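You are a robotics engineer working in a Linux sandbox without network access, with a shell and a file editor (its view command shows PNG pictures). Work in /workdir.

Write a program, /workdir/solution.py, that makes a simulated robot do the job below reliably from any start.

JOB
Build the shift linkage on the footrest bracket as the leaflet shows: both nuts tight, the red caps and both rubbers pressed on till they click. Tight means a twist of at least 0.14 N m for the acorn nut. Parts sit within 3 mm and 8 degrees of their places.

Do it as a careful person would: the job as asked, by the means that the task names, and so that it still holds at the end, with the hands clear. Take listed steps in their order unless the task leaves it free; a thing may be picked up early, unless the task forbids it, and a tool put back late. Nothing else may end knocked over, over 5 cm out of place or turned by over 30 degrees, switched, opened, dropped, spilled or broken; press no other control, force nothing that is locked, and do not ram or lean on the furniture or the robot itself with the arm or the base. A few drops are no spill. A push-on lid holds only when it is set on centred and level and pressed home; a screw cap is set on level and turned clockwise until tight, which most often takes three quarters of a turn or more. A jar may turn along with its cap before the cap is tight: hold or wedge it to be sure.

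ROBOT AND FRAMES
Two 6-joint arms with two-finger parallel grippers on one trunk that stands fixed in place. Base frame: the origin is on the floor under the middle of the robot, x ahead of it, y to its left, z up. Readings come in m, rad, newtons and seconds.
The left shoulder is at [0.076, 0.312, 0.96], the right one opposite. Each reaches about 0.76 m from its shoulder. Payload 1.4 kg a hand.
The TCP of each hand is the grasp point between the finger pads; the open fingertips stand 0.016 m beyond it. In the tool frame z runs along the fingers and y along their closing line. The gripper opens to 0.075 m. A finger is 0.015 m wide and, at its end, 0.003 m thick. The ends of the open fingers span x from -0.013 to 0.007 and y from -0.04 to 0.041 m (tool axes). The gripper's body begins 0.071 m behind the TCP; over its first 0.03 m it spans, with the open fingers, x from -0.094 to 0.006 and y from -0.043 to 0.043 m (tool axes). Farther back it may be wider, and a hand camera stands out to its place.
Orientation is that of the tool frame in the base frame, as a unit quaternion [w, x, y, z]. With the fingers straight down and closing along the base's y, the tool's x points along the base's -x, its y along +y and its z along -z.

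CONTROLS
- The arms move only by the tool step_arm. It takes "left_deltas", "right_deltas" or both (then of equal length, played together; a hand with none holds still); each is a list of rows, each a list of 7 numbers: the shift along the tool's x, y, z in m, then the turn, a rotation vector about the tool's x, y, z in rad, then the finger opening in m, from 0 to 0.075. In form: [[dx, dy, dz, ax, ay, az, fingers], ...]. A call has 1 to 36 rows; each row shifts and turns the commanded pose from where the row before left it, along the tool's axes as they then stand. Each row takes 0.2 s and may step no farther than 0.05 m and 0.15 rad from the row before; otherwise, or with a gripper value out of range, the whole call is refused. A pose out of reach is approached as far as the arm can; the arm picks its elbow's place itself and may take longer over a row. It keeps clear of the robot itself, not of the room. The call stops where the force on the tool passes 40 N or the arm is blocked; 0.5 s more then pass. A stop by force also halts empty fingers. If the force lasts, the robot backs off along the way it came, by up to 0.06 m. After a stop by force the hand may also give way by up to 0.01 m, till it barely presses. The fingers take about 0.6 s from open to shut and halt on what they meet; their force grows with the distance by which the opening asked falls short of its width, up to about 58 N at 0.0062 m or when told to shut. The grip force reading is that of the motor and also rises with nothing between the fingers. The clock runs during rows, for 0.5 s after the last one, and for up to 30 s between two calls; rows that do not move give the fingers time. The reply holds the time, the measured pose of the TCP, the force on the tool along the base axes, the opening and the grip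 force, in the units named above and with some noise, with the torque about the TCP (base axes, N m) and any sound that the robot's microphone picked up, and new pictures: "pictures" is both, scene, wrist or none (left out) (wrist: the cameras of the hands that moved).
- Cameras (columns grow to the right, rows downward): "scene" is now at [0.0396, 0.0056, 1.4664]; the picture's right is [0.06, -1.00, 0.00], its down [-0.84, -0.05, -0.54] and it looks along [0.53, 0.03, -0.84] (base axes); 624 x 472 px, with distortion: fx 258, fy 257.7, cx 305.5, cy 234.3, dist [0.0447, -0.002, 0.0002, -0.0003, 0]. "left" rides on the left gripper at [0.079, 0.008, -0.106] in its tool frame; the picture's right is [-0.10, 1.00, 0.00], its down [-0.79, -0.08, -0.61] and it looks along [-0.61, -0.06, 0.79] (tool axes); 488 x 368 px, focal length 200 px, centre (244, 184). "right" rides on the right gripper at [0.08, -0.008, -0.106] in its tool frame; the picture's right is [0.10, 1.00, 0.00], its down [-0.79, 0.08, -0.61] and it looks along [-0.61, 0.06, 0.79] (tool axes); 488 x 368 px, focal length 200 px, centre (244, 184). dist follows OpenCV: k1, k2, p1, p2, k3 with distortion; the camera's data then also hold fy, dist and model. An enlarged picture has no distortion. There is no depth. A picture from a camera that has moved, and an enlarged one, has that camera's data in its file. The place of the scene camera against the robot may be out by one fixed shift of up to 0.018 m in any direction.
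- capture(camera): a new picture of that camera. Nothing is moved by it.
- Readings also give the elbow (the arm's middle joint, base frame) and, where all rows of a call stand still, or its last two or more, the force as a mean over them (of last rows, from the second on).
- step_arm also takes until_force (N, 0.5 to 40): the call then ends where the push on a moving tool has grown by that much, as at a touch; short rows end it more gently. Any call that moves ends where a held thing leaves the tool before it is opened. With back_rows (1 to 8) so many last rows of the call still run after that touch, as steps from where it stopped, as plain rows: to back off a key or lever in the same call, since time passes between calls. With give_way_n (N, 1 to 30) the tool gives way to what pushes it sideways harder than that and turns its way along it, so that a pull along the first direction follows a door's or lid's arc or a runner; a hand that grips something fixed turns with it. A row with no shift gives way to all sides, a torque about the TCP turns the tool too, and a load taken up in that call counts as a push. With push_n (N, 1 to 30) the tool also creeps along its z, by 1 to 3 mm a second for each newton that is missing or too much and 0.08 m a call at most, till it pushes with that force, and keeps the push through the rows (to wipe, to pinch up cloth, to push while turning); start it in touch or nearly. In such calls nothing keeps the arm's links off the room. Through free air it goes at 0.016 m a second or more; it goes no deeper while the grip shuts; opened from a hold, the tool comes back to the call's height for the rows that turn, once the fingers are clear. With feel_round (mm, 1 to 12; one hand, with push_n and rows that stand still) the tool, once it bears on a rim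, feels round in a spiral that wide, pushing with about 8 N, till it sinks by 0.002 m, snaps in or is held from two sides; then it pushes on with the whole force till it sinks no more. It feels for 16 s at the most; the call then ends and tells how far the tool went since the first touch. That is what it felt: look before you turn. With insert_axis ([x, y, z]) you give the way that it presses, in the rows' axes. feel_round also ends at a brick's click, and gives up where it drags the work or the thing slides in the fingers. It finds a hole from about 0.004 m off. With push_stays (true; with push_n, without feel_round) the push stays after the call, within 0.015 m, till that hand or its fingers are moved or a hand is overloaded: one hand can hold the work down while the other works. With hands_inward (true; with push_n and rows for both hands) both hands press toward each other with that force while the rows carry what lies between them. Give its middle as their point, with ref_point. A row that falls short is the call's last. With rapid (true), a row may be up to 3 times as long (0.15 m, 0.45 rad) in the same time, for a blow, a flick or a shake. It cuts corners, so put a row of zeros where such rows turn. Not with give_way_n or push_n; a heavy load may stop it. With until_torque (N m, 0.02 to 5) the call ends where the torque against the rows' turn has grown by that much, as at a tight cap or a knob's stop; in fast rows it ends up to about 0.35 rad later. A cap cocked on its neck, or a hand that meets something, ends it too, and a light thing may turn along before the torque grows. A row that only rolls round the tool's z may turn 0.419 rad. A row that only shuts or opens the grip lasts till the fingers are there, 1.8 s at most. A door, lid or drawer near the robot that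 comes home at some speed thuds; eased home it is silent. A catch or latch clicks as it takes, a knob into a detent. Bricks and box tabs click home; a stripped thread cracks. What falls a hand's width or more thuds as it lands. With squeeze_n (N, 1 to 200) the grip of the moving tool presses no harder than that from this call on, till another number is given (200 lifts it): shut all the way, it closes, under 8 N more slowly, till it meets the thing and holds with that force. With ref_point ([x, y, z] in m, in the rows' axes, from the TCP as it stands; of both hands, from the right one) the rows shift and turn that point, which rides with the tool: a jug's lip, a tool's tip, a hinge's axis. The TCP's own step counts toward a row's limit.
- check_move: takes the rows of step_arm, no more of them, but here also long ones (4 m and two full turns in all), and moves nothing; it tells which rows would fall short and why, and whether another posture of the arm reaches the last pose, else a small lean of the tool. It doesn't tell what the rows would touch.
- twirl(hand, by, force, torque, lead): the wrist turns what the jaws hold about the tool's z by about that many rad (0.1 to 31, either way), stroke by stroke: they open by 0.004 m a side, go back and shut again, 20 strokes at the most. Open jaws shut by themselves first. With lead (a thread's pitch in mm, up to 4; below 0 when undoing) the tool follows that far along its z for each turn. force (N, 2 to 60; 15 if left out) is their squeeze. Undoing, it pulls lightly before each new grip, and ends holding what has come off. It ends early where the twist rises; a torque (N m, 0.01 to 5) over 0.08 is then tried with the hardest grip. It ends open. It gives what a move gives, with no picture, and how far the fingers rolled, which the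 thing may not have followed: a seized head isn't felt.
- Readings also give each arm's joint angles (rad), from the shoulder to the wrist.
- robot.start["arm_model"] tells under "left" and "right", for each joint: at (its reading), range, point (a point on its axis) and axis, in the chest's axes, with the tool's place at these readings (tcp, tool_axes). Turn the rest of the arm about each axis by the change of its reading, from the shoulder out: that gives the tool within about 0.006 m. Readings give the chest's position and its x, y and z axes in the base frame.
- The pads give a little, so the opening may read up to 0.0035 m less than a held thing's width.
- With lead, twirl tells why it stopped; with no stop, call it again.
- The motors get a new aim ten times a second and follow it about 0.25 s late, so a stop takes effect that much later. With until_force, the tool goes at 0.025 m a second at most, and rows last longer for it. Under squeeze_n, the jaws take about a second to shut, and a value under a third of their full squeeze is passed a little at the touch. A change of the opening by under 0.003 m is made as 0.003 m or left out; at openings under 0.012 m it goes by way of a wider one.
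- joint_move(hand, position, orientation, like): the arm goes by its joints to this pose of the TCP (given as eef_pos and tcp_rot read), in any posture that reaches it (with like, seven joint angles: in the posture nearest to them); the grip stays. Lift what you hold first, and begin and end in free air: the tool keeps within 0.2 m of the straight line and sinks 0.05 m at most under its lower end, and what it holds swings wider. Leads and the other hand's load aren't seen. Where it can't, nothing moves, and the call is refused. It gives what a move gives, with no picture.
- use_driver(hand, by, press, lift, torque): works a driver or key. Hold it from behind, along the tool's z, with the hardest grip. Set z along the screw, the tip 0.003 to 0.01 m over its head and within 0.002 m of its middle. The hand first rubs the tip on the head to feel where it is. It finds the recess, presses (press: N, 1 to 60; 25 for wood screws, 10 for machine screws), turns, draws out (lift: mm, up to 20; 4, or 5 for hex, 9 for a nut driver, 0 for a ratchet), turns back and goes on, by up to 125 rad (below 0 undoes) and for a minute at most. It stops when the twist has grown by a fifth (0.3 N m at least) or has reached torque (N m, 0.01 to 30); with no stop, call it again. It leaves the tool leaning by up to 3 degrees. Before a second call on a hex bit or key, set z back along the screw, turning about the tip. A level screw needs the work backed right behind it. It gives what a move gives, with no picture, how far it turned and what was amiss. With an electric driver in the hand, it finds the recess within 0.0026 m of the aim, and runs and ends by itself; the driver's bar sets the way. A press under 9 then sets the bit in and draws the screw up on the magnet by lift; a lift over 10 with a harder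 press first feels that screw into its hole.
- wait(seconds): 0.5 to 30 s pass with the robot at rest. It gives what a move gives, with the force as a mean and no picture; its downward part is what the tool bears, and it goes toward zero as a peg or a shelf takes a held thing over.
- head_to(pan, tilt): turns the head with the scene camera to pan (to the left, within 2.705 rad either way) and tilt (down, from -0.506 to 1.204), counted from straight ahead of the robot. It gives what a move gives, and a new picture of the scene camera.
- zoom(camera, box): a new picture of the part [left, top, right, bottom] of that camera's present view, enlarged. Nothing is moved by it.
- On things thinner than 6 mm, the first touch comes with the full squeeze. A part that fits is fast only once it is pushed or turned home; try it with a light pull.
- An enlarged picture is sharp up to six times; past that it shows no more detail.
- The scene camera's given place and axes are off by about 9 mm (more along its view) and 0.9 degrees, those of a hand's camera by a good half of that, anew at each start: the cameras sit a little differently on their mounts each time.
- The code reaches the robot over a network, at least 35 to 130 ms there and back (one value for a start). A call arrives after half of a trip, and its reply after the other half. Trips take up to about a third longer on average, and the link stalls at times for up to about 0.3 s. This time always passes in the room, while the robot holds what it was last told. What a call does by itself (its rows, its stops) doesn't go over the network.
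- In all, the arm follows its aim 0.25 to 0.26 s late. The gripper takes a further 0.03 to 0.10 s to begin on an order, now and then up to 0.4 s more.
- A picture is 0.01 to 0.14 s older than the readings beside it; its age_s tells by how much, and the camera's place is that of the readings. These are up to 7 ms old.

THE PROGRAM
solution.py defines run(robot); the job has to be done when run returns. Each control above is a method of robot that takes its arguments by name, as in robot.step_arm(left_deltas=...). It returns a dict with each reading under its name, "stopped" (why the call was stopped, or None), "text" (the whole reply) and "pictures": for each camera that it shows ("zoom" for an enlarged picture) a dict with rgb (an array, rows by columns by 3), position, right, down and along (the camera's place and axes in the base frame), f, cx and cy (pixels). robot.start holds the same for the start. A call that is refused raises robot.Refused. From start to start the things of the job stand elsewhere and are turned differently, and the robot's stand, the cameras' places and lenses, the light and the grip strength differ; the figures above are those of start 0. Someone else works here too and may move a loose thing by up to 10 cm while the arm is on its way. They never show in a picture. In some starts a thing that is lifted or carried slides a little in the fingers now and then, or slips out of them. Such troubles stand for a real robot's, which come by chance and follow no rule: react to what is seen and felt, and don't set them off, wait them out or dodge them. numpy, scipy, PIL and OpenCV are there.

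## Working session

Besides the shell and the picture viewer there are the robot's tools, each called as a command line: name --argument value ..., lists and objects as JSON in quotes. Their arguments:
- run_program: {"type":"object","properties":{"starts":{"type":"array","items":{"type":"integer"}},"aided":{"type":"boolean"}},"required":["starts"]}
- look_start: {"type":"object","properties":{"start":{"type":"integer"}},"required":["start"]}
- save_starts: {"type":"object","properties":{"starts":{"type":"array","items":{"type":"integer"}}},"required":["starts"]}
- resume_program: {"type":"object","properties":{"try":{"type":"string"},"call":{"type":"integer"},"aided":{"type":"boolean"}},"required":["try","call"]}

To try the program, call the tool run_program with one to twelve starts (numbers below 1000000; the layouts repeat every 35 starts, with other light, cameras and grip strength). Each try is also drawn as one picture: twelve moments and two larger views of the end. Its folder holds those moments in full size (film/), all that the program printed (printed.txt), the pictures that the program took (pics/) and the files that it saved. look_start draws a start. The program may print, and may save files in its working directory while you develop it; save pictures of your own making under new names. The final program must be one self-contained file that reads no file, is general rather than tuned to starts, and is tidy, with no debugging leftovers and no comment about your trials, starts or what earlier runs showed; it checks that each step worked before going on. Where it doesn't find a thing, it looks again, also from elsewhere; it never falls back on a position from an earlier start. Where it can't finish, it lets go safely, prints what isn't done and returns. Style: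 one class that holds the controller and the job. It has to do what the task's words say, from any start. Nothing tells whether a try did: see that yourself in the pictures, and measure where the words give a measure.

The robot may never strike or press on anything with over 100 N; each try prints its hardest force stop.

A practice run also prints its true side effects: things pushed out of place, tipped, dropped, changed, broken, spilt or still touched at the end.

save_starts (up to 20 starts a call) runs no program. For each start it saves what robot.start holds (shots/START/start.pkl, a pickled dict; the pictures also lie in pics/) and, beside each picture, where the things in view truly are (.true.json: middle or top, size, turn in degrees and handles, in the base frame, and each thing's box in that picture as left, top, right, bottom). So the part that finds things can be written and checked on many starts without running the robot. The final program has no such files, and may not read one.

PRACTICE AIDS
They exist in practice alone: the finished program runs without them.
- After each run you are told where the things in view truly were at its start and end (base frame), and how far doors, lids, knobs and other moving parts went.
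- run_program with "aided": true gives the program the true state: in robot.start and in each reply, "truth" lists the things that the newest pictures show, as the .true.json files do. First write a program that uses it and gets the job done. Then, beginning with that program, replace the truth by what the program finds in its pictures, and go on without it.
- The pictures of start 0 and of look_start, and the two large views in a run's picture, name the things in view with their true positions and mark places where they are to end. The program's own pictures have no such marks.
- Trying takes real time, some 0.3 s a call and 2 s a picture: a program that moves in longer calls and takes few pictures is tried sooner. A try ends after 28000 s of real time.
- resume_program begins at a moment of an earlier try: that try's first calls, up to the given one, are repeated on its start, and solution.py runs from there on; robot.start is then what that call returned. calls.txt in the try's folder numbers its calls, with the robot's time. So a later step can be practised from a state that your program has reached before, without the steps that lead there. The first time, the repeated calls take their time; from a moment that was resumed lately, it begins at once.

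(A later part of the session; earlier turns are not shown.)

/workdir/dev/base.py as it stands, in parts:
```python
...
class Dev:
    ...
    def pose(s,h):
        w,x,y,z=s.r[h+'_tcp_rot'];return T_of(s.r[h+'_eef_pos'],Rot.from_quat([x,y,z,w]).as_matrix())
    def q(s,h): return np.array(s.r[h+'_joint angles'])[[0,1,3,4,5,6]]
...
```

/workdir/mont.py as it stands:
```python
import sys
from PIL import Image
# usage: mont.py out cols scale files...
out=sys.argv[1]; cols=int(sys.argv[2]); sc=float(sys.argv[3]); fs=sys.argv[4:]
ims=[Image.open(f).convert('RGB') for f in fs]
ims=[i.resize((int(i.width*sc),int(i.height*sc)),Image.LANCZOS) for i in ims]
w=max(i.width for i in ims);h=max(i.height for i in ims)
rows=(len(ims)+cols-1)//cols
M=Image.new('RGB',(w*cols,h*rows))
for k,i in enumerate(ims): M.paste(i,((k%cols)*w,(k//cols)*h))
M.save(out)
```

View /workdir/tmp/a.png

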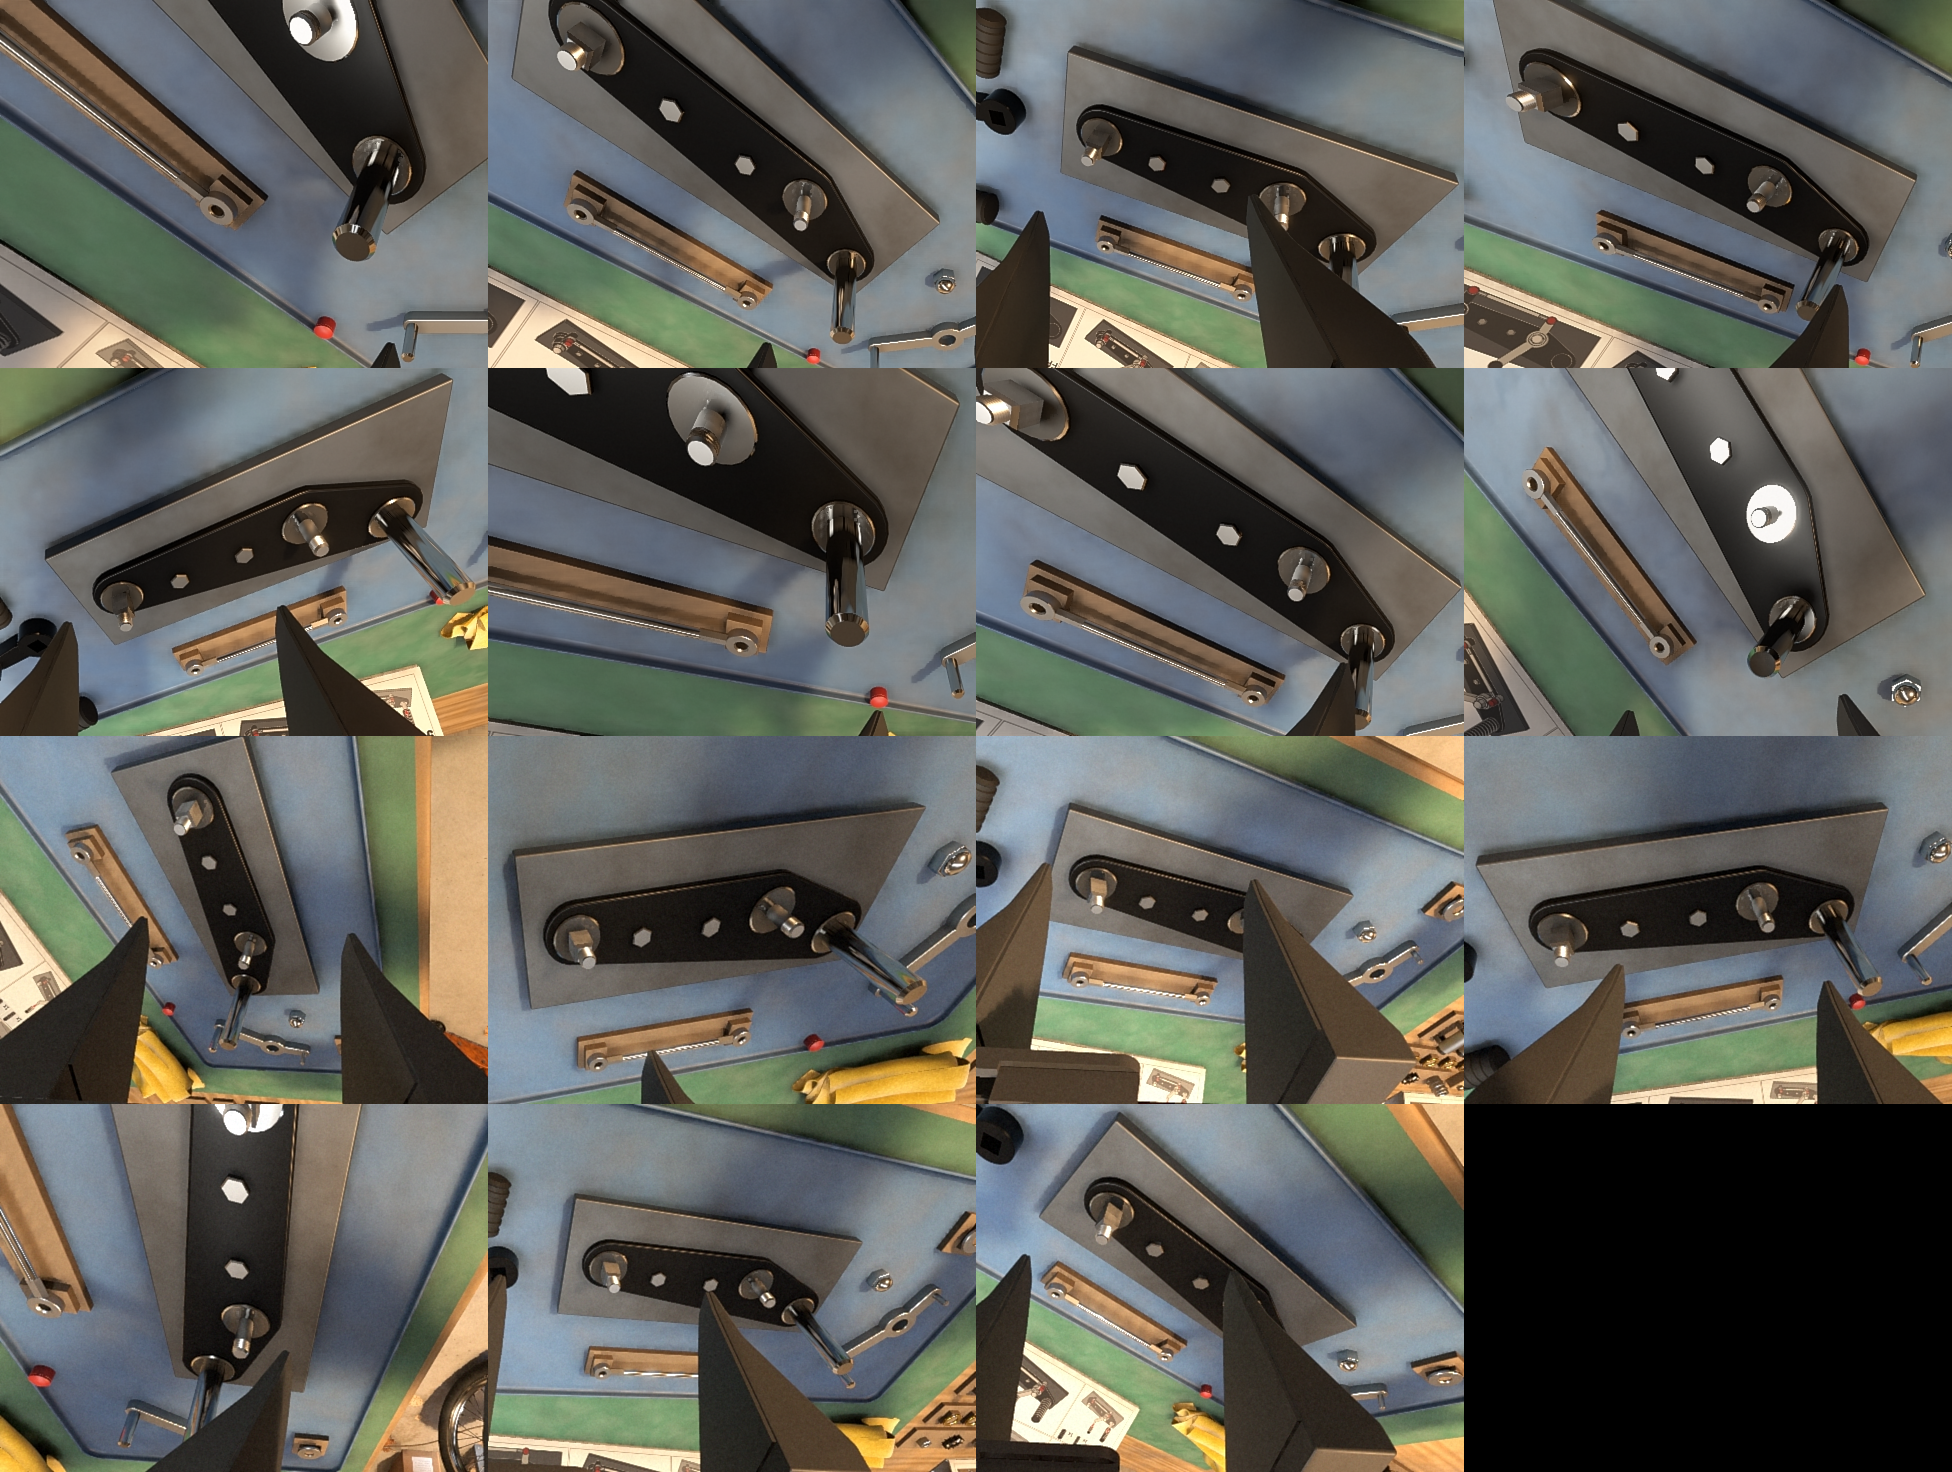

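```bash
cd /workdir; python3 - <<'E'
import json,numpy as np,cv2
j=json.load(open('runs/002_start0/pics/007_zoom.json'))
K=np.array([[j['f'],0,j['cx']],[0,j['f'],j['cy']],[0,0,1]])
R=np.array([j['right'],j['down'],j['along']]);C=np.array(j['position'])
def uv(x,y): return np.array([(x-748)/1.2,y/1.2])
def hit(x,y,z):
    u=uv(x,y);d=R.T@np.linalg.solve(K,[*u,1]);return (C+d*(z-C[2])/d[2]-[0.515,0.08,0.744])*1000
cs=[hit(*p,0.756) for p in [(839,163),(1392,187),(1392,381),(804,354)]]
print(np.round(cs,1)); off=np.mean(cs,0);off[2]=0;print(off)
for n,p,z in [('piv',(1018,258),.768),('sq',(1320,273),.768),('peg',(896,210),.768),('b1',(1115,252),.768),('b2',(1223,257),.768),('e1',(1007,52),.768),('e2',(1285,64),.768),('k1',(1000,308),.764),('k2',(1320,317),.764),('k3',(1366,275),.764),('k4',(1320,231),.764),('k5',(905,175),.764),('k6',(848,215),.764),('k7',(870,250),.764),('pivL',(984,258),.768),('pegL',(862,210),.768),('sqL',(1285,273),.768),('b1L',(1102,252),.768)]:
    print(n,np.round(hit(*p,z)-off,1))
E
p=runs/004_start0/pics; python3 mont.py tmp/a.png 2 2 $(ls $p/*zoom.png | sed -n '4p;16p;28p;37p')
```

```text
[[  30.2  137.7   12. ]
 [  33.2 -122.4   12. ]
 [ -70.8 -124.    12. ]
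 [ -73.9  135.1   12. ]]
[-20.35900506   6.58960087   0.        ]
piv [-4.9 38.4 24. ]
sq [ -4.1 -96.9  24. ]
peg [17.5 97.1 24. ]
b1 [ 1.1 -4.7 24. ]
b2 [  1.6 -53.2  24. ]
e1 [112.7  58.2  24. ]
e2 [114.  -75.9  24. ]
k1 [-29.1  43.8  20. ]
k2 [-24.7 -97.8  20. ]
k3 [  -1.3 -117.6   20. ]
k4 [ 21.1 -96.2  20. ]
k5 [40. 97. 20.]
k6 [ 16.  119.5  20. ]
k7 [ -2.3 106.3  20. ]
pivL [-5.9 53.6 24. ]
pegL [ 16.5 112.5  24. ]
sqL [ -5.2 -81.3  24. ]
b1L [ 0.7  1.2 24. ]
```

View /workdir/tmp/a.png

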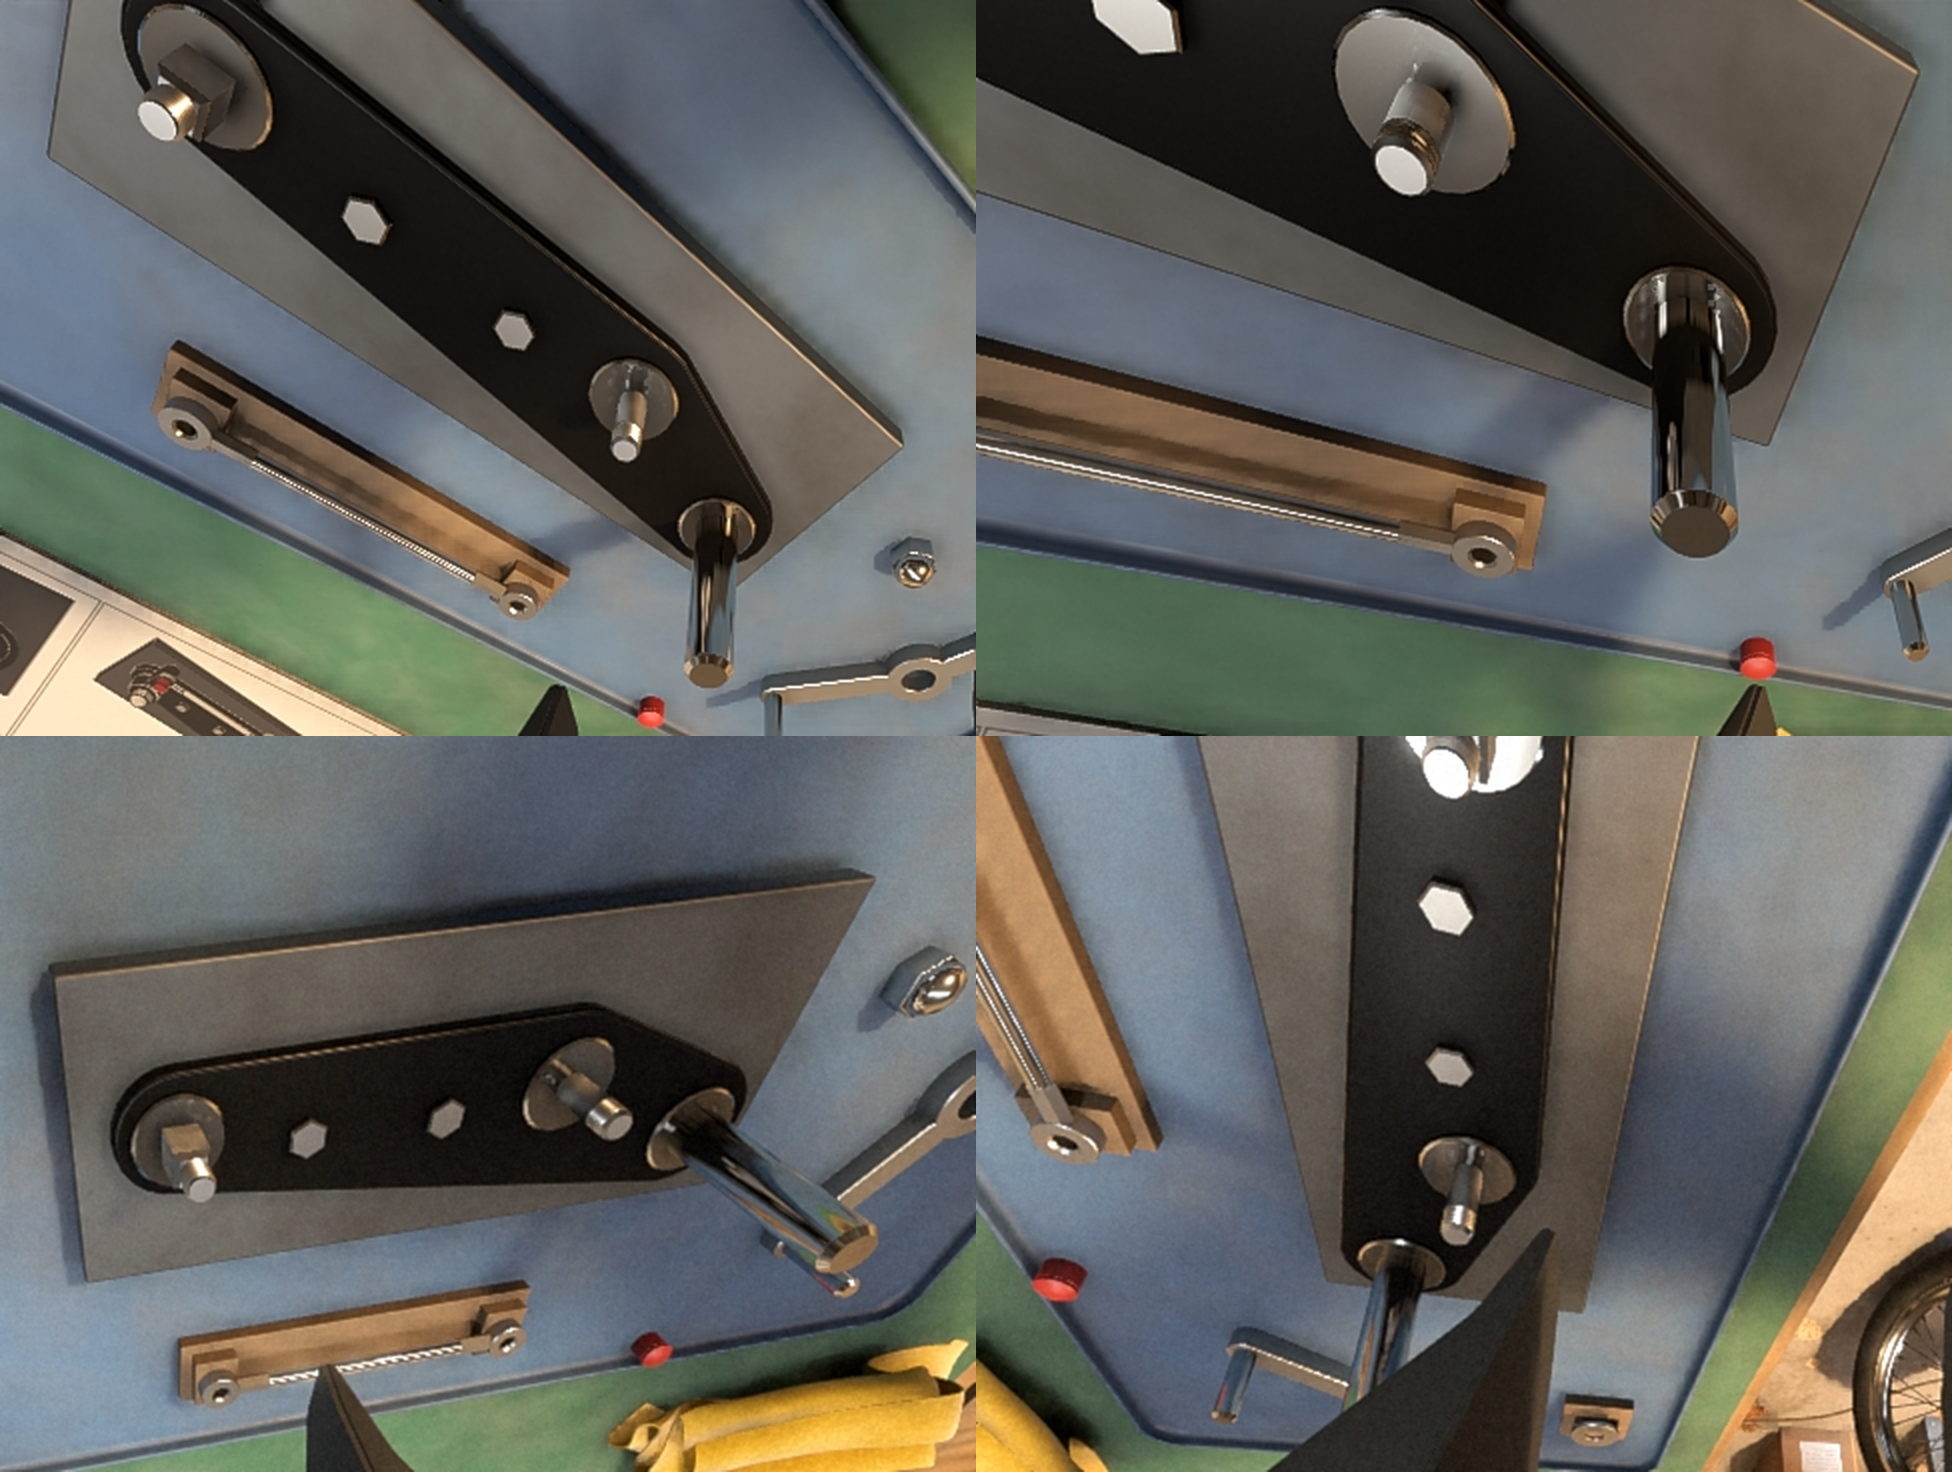

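```bash
cd /workdir; cat > dev/vis.py <<'E'
import numpy as np, cv2, pickle
from scipy.spatial.transform import Rotation as Rot
def pose(p=(0,0,0),R=np.eye(3)):
    T=np.eye(4);T[:3,:3]=R;T[:3,3]=p;return T
def rot(v): return cv2.Rodrigues(np.asarray(v,float))[0]
def rotvec(R): return Rot.from_matrix(R).as_rotvec()
def inv(T): return pose(-T[:3,:3].T@T[:3,3],T[:3,:3].T)
def apply(T,P): return np.asarray(P)@T[:3,:3].T+T[:3,3]
def unit(v): return v/np.maximum(np.linalg.norm(v,axis=-1,keepdims=True),1e-12)
def ring(r,n=32,at=(0,0),phase=0):
    a=phase+np.arange(n)*2*np.pi/n
    return np.c_[np.cos(a),np.sin(a)]*r+at
def rect(a,b,at=(0,0)): return np.array([[1,1],[-1,1],[-1,-1],[1,-1]])*[a/2,b/2]+at
class Solid:
    """loft between two convex polygons; hole = the inside wall (no occlusion)."""
    def __init__(s,lo,z0,z1,hi=None,T=np.eye(4),rims=(1,1),hole=False,sides=True):
        hi=lo if hi is None else hi
        n=len(lo);A=np.c_[lo,np.full(n,z0)];B=np.c_[hi,np.full(n,z1)]
        A2,B2=np.roll(A,-1,0),np.roll(B,-1,0)
        N=unit(np.cross(A2-A+B2-B,B-A));Np=np.roll(N,1,0);up=np.tile([0,0,1.],(n,1))
        smooth=(N*Np).sum(1)>0.85
        E=[]
        if rims[0]:E.append(np.c_[A,A2,-up if hole else N,-up,np.zeros(n)])
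        if rims[1]:E.append(np.c_[B,B2,up if hole else N,up,np.zeros(n)])
        if not hole and sides:E.append(np.c_[A,B,N,Np,smooth])
        E=np.vstack(E) if E else np.zeros((0,13));R=T[:3,:3]
        s.edges=np.c_[apply(T,E[:,:3]),apply(T,E[:,3:6]),E[:,6:9]@R.T,E[:,9:12]@R.T,E[:,12]]
        s.verts=apply(T,np.vstack([A,B]));s.hole=hole
        N=np.vstack([N,[0,0,-1],[0,0,1]])@R.T;P=apply(T,np.vstack([A,A[0],B[0]]))
        s.N=N;s.d=(N*P).sum(1)
        s.c=s.verts.mean(0);s.r=np.linalg.norm(s.verts-s.c,axis=1).max()
    def hides(s,eye,P,eps=0.15):
        V=P-eye;out=np.zeros(len(P),bool)
        L=np.linalg.norm(V,axis=1);t=np.clip(V@(s.c-eye)/L**2,0,1)
        k=np.flatnonzero(np.linalg.norm(eye+t[:,None]*V-s.c,axis=1)<s.r+max(0,-eps)*2)
        if len(k)==0:return out
        a=V[k]@s.N.T;b=s.d-eps-s.N@eye
        with np.errstate(all='ignore'):t=b/a
        out[k]=np.maximum(np.where(a<0,t,0).max(1),0)<np.minimum(np.where(a>=0,t,1).min(1),1)
        return out
def cyl(r,z0,z1,at=(0,0),r1=None,n=32,**kw): return Solid(ring(r,n,at),z0,z1,None if r1 is None else ring(r1,n,at),**kw)
class Model:
    def __init__(s,solids,step=1.0,like=None):
        s.solids=[x for x in solids if not x.hole]
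        E=np.vstack([x.edges for x in solids]);own=np.concatenate([np.full(len(x.edges),i) for i,x in enumerate(solids)])
        if like is None:
            n=np.maximum(1,np.round(np.linalg.norm(E[:,3:6]-E[:,:3],axis=1)/step)).astype(int)
            s.i=np.repeat(np.arange(len(E)),n);s.t=np.concatenate([(np.arange(k)+.5)/k for k in n])
        else: s.i,s.t=like.i,like.t
        e=E[s.i];P=e[:,:3]+(e[:,3:6]-e[:,:3])*s.t[:,None]
        if like is None:
            keep=np.ones(len(P),bool);Q=P+0.2*unit(e[:,6:9]+e[:,9:12])
            for k,x in enumerate(solids):
                if not x.hole:
                    o=own[s.i]!=k
                    inside=(P@x.N.T-x.d<0.05).all(1)&o
                    deep=((P@x.N.T-x.d>-0.3).sum(1)<=1)
                    keep&=~(inside&deep&(own[s.i]>=0)&np.array([not solids[j].hole for j in own[s.i]])&( (Q@x.N.T-x.d<0.3).all(1))&(e[:,11]>0.5 ) )
            s.i,s.t,e,P=s.i[keep],s.t[keep],e[keep],P[keep]
        s.P=P;s.D=unit(e[:,3:6]-e[:,:3]);s.n1=e[:,6:9];s.n2=e[:,9:12];s.smooth=e[:,12]>0;s.own=own[s.i]
    def hides(s,eye,P,eps=0.15):
        out=np.zeros(len(P),bool)
        for x in s.solids:
            k=np.flatnonzero(~out);out[k]=x.hides(eye,P[k],eps)
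        return out
    def facing(s,eye):
        V=eye-s.P;a=(V*s.n1).sum(1)>0;b=(V*s.n2).sum(1)>0
        return np.where(s.smooth,a!=b,a|b)
class View:
    def __init__(s,p,sigma=0.8):
        s.rgb=p['rgb'];s.f=p['f'];s.c=np.array([p['cx'],p['cy']])-0.5
        s.T=pose(np.array(p['position'])*1000,Rot.from_matrix(np.array([p['right'],p['down'],p['along']]).T).as_matrix())
        s.h,s.w=s.rgb.shape[:2]
        s.img=cv2.GaussianBlur(np.sqrt(s.rgb.astype(np.float32)+8)*16,(0,0),sigma)
    def project(s,P): return P[...,:2]/np.maximum(P[...,2:],1e-6)*s.f+s.c
    def sample(s,M,T,others=(),gap=4,margin=3):
        """visible samples of model M at pose T (camera frame)"""
        eye=inv(T)[:3,3];k=np.flatnonzero(M.facing(eye));P=apply(T,M.P[k]);u=s.project(P)
        ok=(P[:,2]>10)&(u>margin).all(1)&(u<[s.w-margin,s.h-margin]).all(1)
        k,P,u=k[ok],P[ok],u[ok]
        d=unit(s.project(P+0.1*M.D[k]@T[:3,:3].T)-u)
        key=(u[:,0]//gap)*1e6+(u[:,1]//gap)*1e2+(np.arctan2(d[:,1],d[:,0])%np.pi//0.8)
        ok=~M.hides(eye,M.P[k])
        for O,TO,eps in others:
            Ti=inv(TO);ok[ok]&=~O.hides(Ti[:3,3],apply(Ti,P[ok]),eps)
        j=np.flatnonzero(ok);j=j[np.unique(key[j],return_index=True)[1]]
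        return k[j],u[j],d[j][:,::-1]*[1,-1]
    def search(s,u,n,reach):
        t=np.arange(-reach-1,reach+1.01,0.5);d=n[:,::-1]*[1,-1];acc=0
        for o in(-1.5,0,1.5):
            Q=(u[:,None]+t[None,:,None]*n[:,None]+o*d[:,None]).astype(np.float32)
            acc=acc+cv2.remap(s.img,Q[...,0],Q[...,1],cv2.INTER_LINEAR,borderMode=cv2.BORDER_REPLICATE)
        g=np.linalg.norm(acc[:,2:]-acc[:,:-2],axis=2)/3;t=t[1:-1]
        return t,g
    def match(s,u,n,reach):
        t,g=s.search(u,n,reach)
        a,b,c=g[:,:-2],g[:,1:-1],g[:,2:];t=t[1:-1]
        sc=np.where((b>=a)&(b>c),np.sqrt(b)*np.exp(-0.5*(t/(0.6*reach))**2),0)
        j=sc.argmax(1);i=np.arange(len(j));a,b,c=a[i,j],b[i,j],c[i,j]
        off=t[j]+0.25*(a-c)/np.minimum(a-2*b+c,-1e-6)
        w=np.where(sc[i,j]>0,np.clip((b-2.5)/10,0,1),0)
        return np.where(w>0,off,0),w
    def jac(s,P,n):
        z=P[:,2:];g=np.c_[n*s.f/z,-(n*P[:,:2]).sum(1)*s.f/z[:,0]**2]
        return g
    def draw(s,items,scale=2):
        im=cv2.resize(s.rgb,None,fx=scale,fy=scale,interpolation=cv2.INTER_CUBIC)
        for u,col in items:
            for p in u: cv2.circle(im,tuple(np.round(((p+.5)*scale-.5)*16).astype(int)),12,col,-1,cv2.LINE_AA,4)
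        return im
def fit_cam(views,M,T,others=(),reaches=(16,10,6,4,3,2,2),prior=(30,0.1)):
    """T: model in camera frame"""
    T=T.copy()
    for reach in reaches:
        S=[]
        for v in views:
            k,u,n=v.sample(M,T,others)
            if len(k)<5: continue
            off,w=v.match(u,n,reach);S.append((v,k,u+off[:,None]*n,n,w))
        for it in range(3):
            H=np.diag([1/prior[0]**2]*3+[1/prior[1]**2]*3);b=np.zeros(6);sc=0;tot=0
            for v,k,m,n,w in S:
                P=apply(T,M.P[k]);r=((m-v.project(P))*n).sum(1);g=v.jac(P,n)
                J=np.c_[g,np.cross(P-T[:3,3],g)];W=w/(1+(r/(0.25*reach))**2)**2
                H+=J.T@(J*W[:,None]);b+=J.T@(W*r);sc+=(w*(np.abs(r)<1)).sum();tot+=len(k)
            d=np.linalg.solve(H,b);T=pose(T[:3,3]+d[:3],rot(d[3:])@T[:3,:3])
    return T,sc/max(tot,1)
def save(fn,im): cv2.imwrite(fn,im[...,::-1])
def tile(ims,cols):
    h=max(i.shape[0] for i in ims);w=max(i.shape[1] for i in ims);rows=-(-len(ims)//cols)
    M=np.zeros((h*rows,w*cols,3),np.uint8)
    for k,i in enumerate(ims):M[k//cols*h:k//cols*h+i.shape[0],k%cols*w:k%cols*w+i.shape[1]]=i
    return M
def read_pose(r,h):
    w,x,y,z=r[h+'_tcp_rot'];return pose(np.array(r[h+'_eef_pos'])*1000,Rot.from_quat([x,y,z,w]).as_matrix())
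E
cat > dev/m1.py <<'E'
from vis import *
P0=dict(zp=12,zb=18,px=-5,py=40,sx=-5,sy=-100,gx=18,gy=100,rw=16,rw2=16,rw3=16,zw=20,b1x=0,b1y=-5,b2x=0,b2y=-55,rb=7,zbo=22,
 rs=5.5,zs=46,rst=4.3,zst=47,sq=13,zq=36,rs2=5,zs2=46,rst2=4.3,rg=10,zg=103,rgt=7.5,re=22,re2=22,kx=-30,ky=45,
 rrx=120,rry=-10,zr=8,bw=20,bl=20)
def hull(P): return P[cv2.convexHull(P.astype(np.float32),returnPoints=False)[:,0]]
def arc(r,at,a0,a1,n=10):
    a=np.radians(np.linspace(a0,a1,n));return np.c_[np.cos(a),np.sin(a)]*r+at
def station(p):
    g=type('P',(),p);piv=(g.px,g.py);sq=(g.sx,g.sy);pg=(g.gx,g.gy)
    black=np.vstack([arc(g.re,sq,181,354),arc(g.re2,pg,-6,148),[[g.kx,g.ky]]])
    return [Solid(rect(110,270),0,g.zp),Solid(black,g.zp,g.zb),
     cyl(g.rw,g.zb,g.zw,piv,rims=(0,1)),cyl(g.rw2,g.zb,g.zw,sq,rims=(0,1)),cyl(g.rw3,g.zb,g.zw,pg,rims=(0,1)),
     Solid(ring(g.rb,6,(g.b1x,g.b1y)),g.zb,g.zbo,rims=(0,1),sides=False),Solid(ring(g.rb,6,(g.b2x,g.b2y)),g.zb,g.zbo,rims=(0,1),sides=False),
     cyl(g.rs,g.zw,g.zs,piv,rims=(0,0)),cyl(g.rs,g.zs,g.zst,piv,g.rst,rims=(0,1)),
     Solid(rect(g.sq,g.sq,sq),g.zw,g.zq,rims=(0,1)),cyl(g.rs2,g.zq,g.zs2,sq,rims=(0,0)),cyl(g.rs2,g.zs2,g.zs2+1,sq,g.rst2,rims=(0,1)),
     cyl(g.rg,g.zw,g.zg,pg,rims=(0,0)),cyl(g.rg,g.zg,106,pg,g.rgt,rims=(0,1)),
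     Solid(rect(35,170,(g.rrx,g.rry)),0,g.zr)]
if __name__=='__main__':
    log=pickle.load(open('../runs/004_start0/log.pkl','rb'))
    M=Model(station(P0));S=pose([515,80,744])
    ims=[]
    for e in log[1:]:
        if e[0]=='zoom':
            v=View(e[2]['pictures']['zoom']);T=inv(v.T)@S
            k,u,n=v.sample(M,T)
            T2,sc=fit_cam([v],M,T,reaches=(30,24,16,10,6,4,3,2))
            k2,u2,n=v.sample(M,T2)
            C=S@inv(T2);print(e[1]['camera'],round(sc,2),np.round(C[:3,3]-v.T[:3,3],1),np.round(np.degrees(rotvec(v.T[:3,:3].T@C[:3,:3])),2))
            ims.append(v.draw([(u,(255,0,0)),(u2,(0,255,0))],1))
    save('../tmp/a.png',tile(ims[::3],4))
E
cd dev; time python3 m1.py
```

```text
left 0.31 [16.9 -0.5 -5.2] [2.74 2.35 0.74]
left 0.59 [-21.1  -6.5 -15.8] [-4.08  3.55 -1.27]
left 0.4 [ 25.6 -14.1  16.4] [ 4.09  3.63 -1.35]
left 0.32 [ 27.3 -31.9 -10.5] [-0.51  5.47  1.03]
left 0.54 [-14.8 -14.4  -8.2] [-3.4   1.99 -2.41]
left 0.66 [-30.4  -0.3 -16.5] [-2.12  5.4   1.04]
left 0.54 [-15.7 -19.7  -7.8] [-3.83  1.66 -2.02]
left 0.4 [ 27.7 -23.6  26.4] [ 7.23  1.07 -3.77]
left 0.58 [-22.8  -6.3 -14.3] [-4.02  3.8  -0.91]
left 0.38 [ 40.1 -10.2  19.7] [ 6.16  4.48 -0.24]
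left 0.62 [-25.8  -7.  -14.8] [-3.7   2.99  0.1 ]
left 0.55 [-16.  -19.6 -12.8] [-3.41  2.91 -3.01]
left 0.54 [-18.3 -14.4 -10. ] [-2.77  3.48 -2.25]
left 0.56 [-20.4  -5.3 -13.9] [-3.43  3.83 -1.51]
left 0.64 [-14.3 -10.3  -2.2] [-4.33 -0.46 -2.24]
left 0.15 [ 6.9 -0.5  6.2] [-0.89 -1.69  3.58]
left 0.63 [-19.8  -4.7  -8.5] [-3.01  2.94 -1.48]
left 0.62 [-11.2 -20.6  22.9] [ 5.94  0.39 -2.24]
left 0.28 [ 34.1 -20.8   3.9] [2.82 5.07 2.13]
left 0.52 [-17.7 -10.1  -6.5] [-2.99  2.53 -1.84]
left 0.54 [-26.   -4.8 -11.1] [-2.49  3.98  0.83]
left 0.74 [-7.8 -9.2 -0.6] [-2.08 -0.21 -2.94]
right 0.55 [-16.9   8.5  -9.9] [-1.2  -1.39 -2.55]
right 0.47 [-14.2  -5.7 -18.6] [-3.63  2.73  0.72]
right 0.64 [-13.5  -4.   -6.2] [-1.53  0.47 -3.1 ]
right 0.69 [-9.3 -6.2 -5.7] [-1.27  0.83 -2.7 ]
right 0.44 [-15.7  -9.6  -8.8] [-3.06  2.14 -1.23]
right 0.63 [-18.   -5.9  -5.6] [-3.25  3.1  -1.58]
right 0.65 [-12.7  -6.2  -9.1] [-2.76  1.34 -2.68]
right 0.67 [-5.1 -9.5  2.6] [-1.48  1.84 -2.19]
right 0.49 [-17.3  16.1  -6. ] [-2.44 -1.83 -2.52]
right 0.64 [-7.2 -7.4  8.2] [-1.03  1.78 -1.43]
right 0.39 [-12.3  -8.6 -27.6] [-4.72  2.5  -0.31]
right 0.49 [-10.8  -9.3  -2.1] [-1.53  2.69 -1.5 ]
right 0.38 [-16.1  -4.8 -18.3] [-3.9  3.2 -0.2]
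right 0.63 [-12.2  -4.8  -9.1] [-1.67  0.75 -3.2 ]
right 0.58 [-1.5 -6.8  1.3] [-0.74  1.36 -2.58]
right 0.41 [ -9.1  -1.7 -30.8] [-5.17  1.78 -1.46]
right 0.38 [-22.   27.3 -16.8] [-5.52 -1.82 -0.65]
right 0.61 [-16.9  -3.8  -6.9] [-3.45  2.23 -1.92]
right 0.63 [-9.1 -5.3  4.2] [-0.76  1.33 -2.67]
right 0.57 [-16.   -5.8  -5.1] [-3.31  2.84 -1.89]
right 0.62 [-11.3  -7.   -2.7] [-2.04  1.74 -1.74]
right 0.37 [-23.1  34.9 -17.7] [-5.95 -2.65 -0.84]
real	0m6.452s
user	0m6.543s
sys	0m0.394s
```

View /workdir/tmp/a.png

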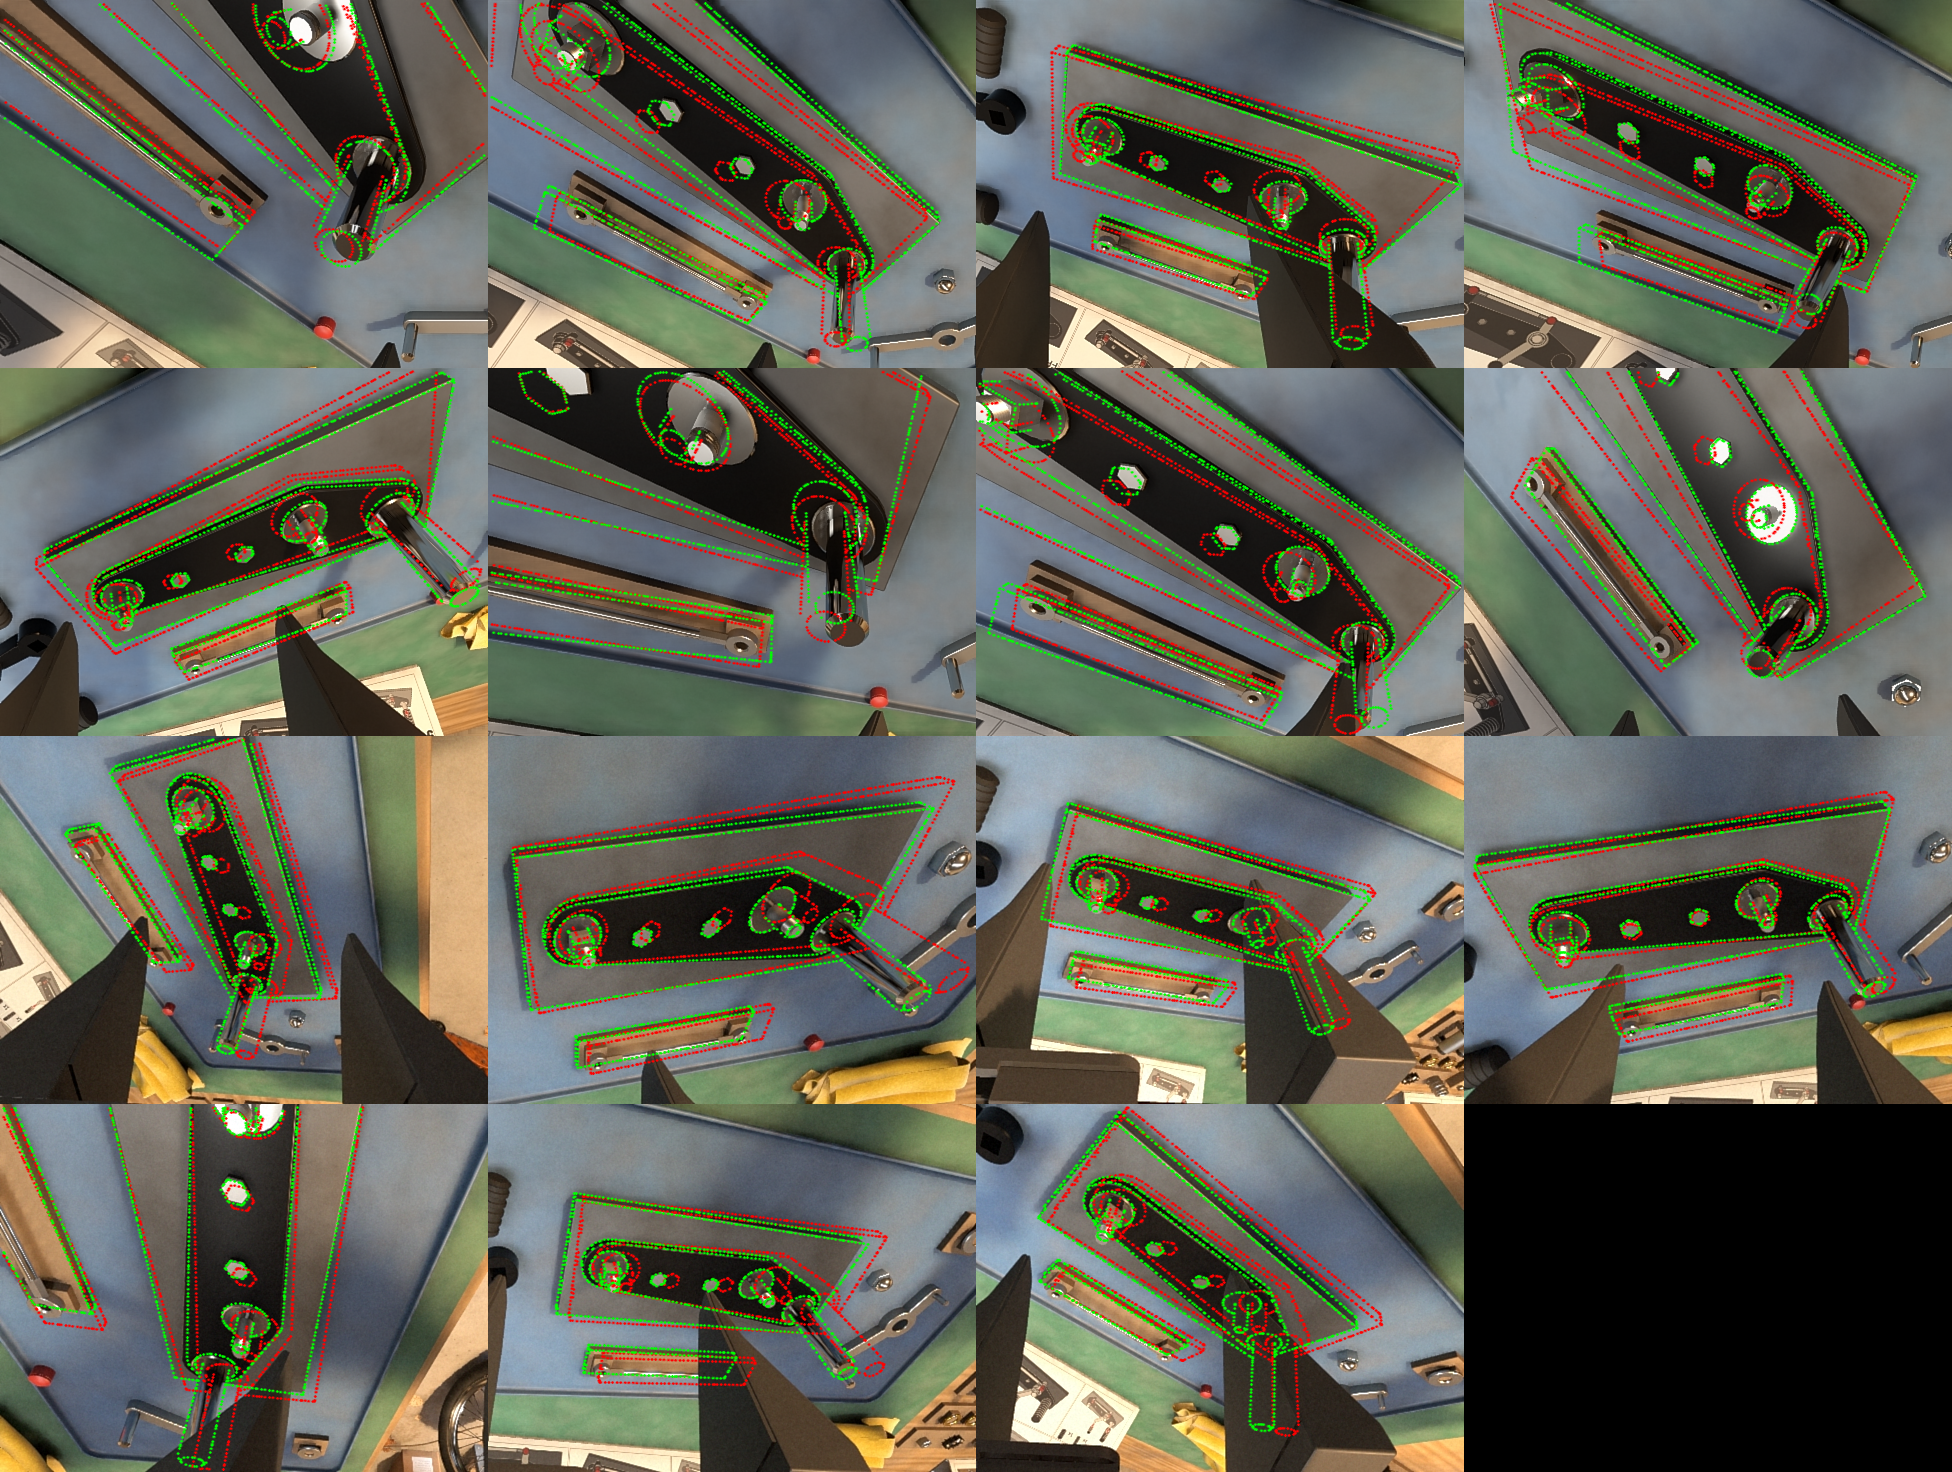

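```bash
cd /workdir/dev; cat >> vis.py <<'E'
def orient_maps(v,shrink=1,blur=1.2):
    key=('maps',shrink)
    if key not in v.__dict__:
        im=v.img if shrink==1 else cv2.resize(v.img,None,fx=1/shrink,fy=1/shrink,interpolation=cv2.INTER_AREA)
        gx=cv2.Sobel(im,cv2.CV_32F,1,0,scale=1/8);gy=cv2.Sobel(im,cv2.CV_32F,0,1,scale=1/8)
        xx,xy,yy=(gx*gx).sum(2),(gx*gy).sum(2),(gy*gy).sum(2);m=np.sqrt(xx+yy)+1e-3
        c2,s2=(xx-yy)/m**2,2*xy/m**2;m=m/(m+5)
        out=[]
        for k in range(12):
            r=m*np.maximum(0,c2*np.cos(k*np.pi/6)+s2*np.sin(k*np.pi/6))**2
            out.append(cv2.GaussianBlur(r,(0,0),blur)-cv2.GaussianBlur(r,(0,0),6*blur))
        v.__dict__[key]=np.array(out,np.float32)
    return v.__dict__[key]
def shift_scores(v,u,n,reach,shrink=1):
    maps=orient_maps(v,shrink);r=int(reach/shrink)
    maps=np.pad(maps,((0,0),(r+1,r+1),(r+1,r+1)))
    b=np.round(np.arctan2(n[:,1],n[:,0])/np.pi*12).astype(int)%12;p=np.round((u+.5)/shrink-.5).astype(int)+1
    acc=np.zeros((2*r+1,2*r+1),np.float32)
    for (x,y),k in zip(p,b):acc+=maps[k,y:y+2*r+1,x:x+2*r+1]
    j=np.unravel_index(acc.argmax(),acc.shape)
    return acc[j],np.array([j[1]-r,j[0]-r])*shrink
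def find_cam(views,M,T,others=(),reach=30):
    v=views[0];H=[]
    k,u,n=v.sample(M,T,others,gap=5);c=apply(T,M.P[k]).mean(0)
    for rz in(-.07,-.035,0,.035,.07):
        for s in(.93,1,1.07):
            R=rot(unit(c)*rz);Th=pose(c*s-R@c,R)@T
            u=v.project(apply(Th,M.P[k]));ok=(u>0).all(1)&(u<[v.w-1,v.h-1]).all(1)
            sc,d=shift_scores(v,u[ok],n[ok],reach)
            H.append((sc,pose([*(d*c[2]*s/v.f),0])@Th))
    H.sort(key=lambda x:-x[0])
    return max((fit_cam(views,M,Th,others,reaches=(6,5,4,3,2,2)) for sc,Th in H[:4]),key=lambda x:x[1])
def bundle(build,p,obs,free,iters=8,reach=3,others=lambda o:(),log=True,fixpose=False,extra=None):
    """obs: list of dict(views, T)"""
    p=dict(p)
    for it in range(iters):
        M=Model(build(p));dP=[]
        for k in free: dP.append((Model(build({**p,k:p[k]+0.02}),like=M).P-M.P)/0.02)
        dP=np.array(dP);n=len(free);H=np.eye(n)*0.3;b=np.zeros(n);back=[];rs=[]
        for o in obs:
            T=o['T'];A=np.diag([1e-3]*3+[10]*3);B=np.zeros((6,n));a=np.zeros(6)
            for v in o['views']:
                k,u,nn=v.sample(M,T,others(o),gap=3)
                if len(k)<5:continue
                r,w=v.match(u,nn,reach*(2 if it<iters//3 else 1));P=apply(T,M.P[k]);g=v.jac(P,nn)
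                J=np.c_[g,np.cross(P-T[:3,3],g)];K=np.einsum('pij,ij->ip',dP[:,k],g@T[:3,:3])
                W=w/(1+(r/(0.3*reach*(2 if it<iters//3 else 1)))**2)**2
                A+=J.T@(J*W[:,None]);B+=J.T@(K*W[:,None]);a+=J.T@(W*r);H+=K.T@(K*W[:,None]);b+=K.T@(W*r);rs.append(r[w>.3])
            Ai=np.linalg.inv(A);H-=B.T@Ai@B;b-=B.T@Ai@a;back.append((Ai,B,a))
        d=np.linalg.solve(H,b)*1.3
        for k,x in zip(free,d):p[k]+=x
        for o,(Ai,B,a) in zip(obs,back):
            e=Ai@(a-B@d);T=o['T'];o['T']=pose(T[:3,3]+e[:3],rot(e[3:])@T[:3,:3])
        if log:print(it,'med',np.median(np.abs(np.concatenate(rs))).round(3),np.abs(d).max().round(2))
    return p
E
cat > m2.py <<'E'
from m1 import *
log=pickle.load(open('../runs/004_start0/log.pkl','rb'))
p=dict(P0);M=Model(station(p));S=pose([515,80,744])
obs=[]
for i,e in enumerate(log):
    if e[0]=='zoom':
        h=e[1]['camera'];vs=[View(log[i-1][2]['pictures'][h]),View(e[2]['pictures']['zoom'])]
        T,sc=find_cam(vs,M,inv(vs[0].T)@S,reach=20)
        obs.append(dict(views=vs,T=T,h=h,r=e[4],sc=sc))
print([round(o['sc'],2) for o in obs])
free=[k for k in p if k not in('bw','bl')]
p=bundle(station,p,[o for o in obs if o['sc']>.45],free,iters=15)
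M=Model(station(p))
for o in obs:o['T'],o['sc']=find_cam(o['views'],M,inv(o['views'][0].T)@S,reach=20)
print([round(o['sc'],2) for o in obs])
p=bundle(station,p,obs,free,iters=9,reach=2)
print({k:round(float(x),2) for k,x in p.items()})
M=Model(station(p))
pickle.dump((p,[{k:x for k,x in o.items() if k!='views'}|{'Tr':o['views'][0].T} for o in obs]),open('../tmp/obs2.pkl','wb'))
save('../tmp/a.png',tile([o['views'][1].draw([(o['views'][1].sample(M,o['T'])[1],(0,255,0))],2) for o in obs[3:40:11]],2))
E
time python3 m2.py
```

```text
[np.float32(0.63), np.float32(0.62), np.float32(0.58), np.float32(0.53), np.float32(0.56), np.float32(0.73), np.float32(0.54), np.float32(0.54), np.float32(0.62), np.float32(0.54), np.float32(0.65), np.float32(0.56), np.float32(0.57), np.float32(0.56), np.float32(0.47), np.float32(0.46), np.float32(0.61), np.float32(0.72), np.float32(0.53), np.float32(0.57), np.float32(0.53), np.float32(0.75), np.float32(0.66), np.float32(0.7), np.float32(0.72), np.float32(0.73), np.float32(0.57), np.float32(0.63), np.float32(0.71), np.float32(0.7), np.float32(0.57), np.float32(0.75), np.float32(0.63), np.float32(0.54), np.float32(0.64), np.float32(0.69), np.float32(0.63), np.float32(0.6), np.float32(0.67), np.float32(0.6), np.float32(0.68), np.float32(0.63), np.float32(0.65), np.float32(0.69)]
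0 med 0.736 2.02
1 med 0.494 1.92
2 med 0.456 1.22
3 med 0.429 1.07
4 med 0.406 0.52
5 med 0.344 0.75
6 med 0.292 0.42
7 med 0.268 0.28
8 med 0.253 0.13
9 med 0.245 0.1
10 med 0.241 0.04
11 med 0.238 0.12
12 med 0.237 0.2
13 med 0.235 0.25
14 med 0.235 0.26
[np.float32(0.85), np.float32(0.9), np.float32(0.92), np.float32(0.9), np.float32(0.86), np.float32(0.93), np.float32(0.84), np.float32(0.76), np.float32(0.88), np.float32(0.86), np.float32(0.95), np.float32(0.88), np.float32(0.9), np.float32(0.92), np.float32(0.45), np.float32(0.49), np.float32(0.9), np.float32(0.85), np.float32(0.86), np.float32(0.9), np.float32(0.9), np.float32(0.8), np.float32(0.76), np.float32(0.92), np.float32(0.9), np.float32(0.86), np.float32(0.81), np.float32(0.84), np.float32(0.85), np.float32(0.83), np.float32(0.74), np.float32(0.85), np.float32(0.85), np.float32(0.88), np.float32(0.88), np.float32(0.88), np.float32(0.78), np.float32(0.85), np.float32(0.92), np.float32(0.83), np.float32(0.79), np.float32(0.84), np.float32(0.77), np.float32(0.93)]
0 med 0.22 0.48
1 med 0.229 0.56
2 med 0.233 0.67
3 med 0.221 0.24
4 med 0.21 0.08
5 med 0.206 0.09
6 med 0.204 0.06
7 med 0.202 0.06
8 med 0.201 0.07
{'zp': 10.85, 'zb': 17.33, 'px': -4.54, 'py': 40.19, 'sx': -4.44, 'sy': -100.65, 'gx': 20.69, 'gy': 100.56, 'rw': 16.21, 'rw2': 16.2, 'rw3': 16.35, 'zw': 21.6, 'b1x': 0.44, 'b1y': -5.03, 'b2x': 0.4, 'b2y': -55.26, 'rb': 6.99, 'zbo': 23.2, 'rs': 5.09, 'zs': 45.11, 'rst': 5.14, 'zst': 50.35, 'sq': 12.16, 'zq': 38.5, 'rs2': 4.82, 'zs2': 50.62, 'rst2': 3.96, 'rg': 8.87, 'zg': 99.78, 'rgt': 6.93, 're': 21.32, 're2': 23.46, 'kx': -27.88, 'ky': 44.26, 'rrx': 118.6, 'rry': -10.91, 'zr': 6.58, 'bw': 20.0, 'bl': 20.0}
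real	1m7.398s
user	1m30.016s
sys	0m0.551s
```

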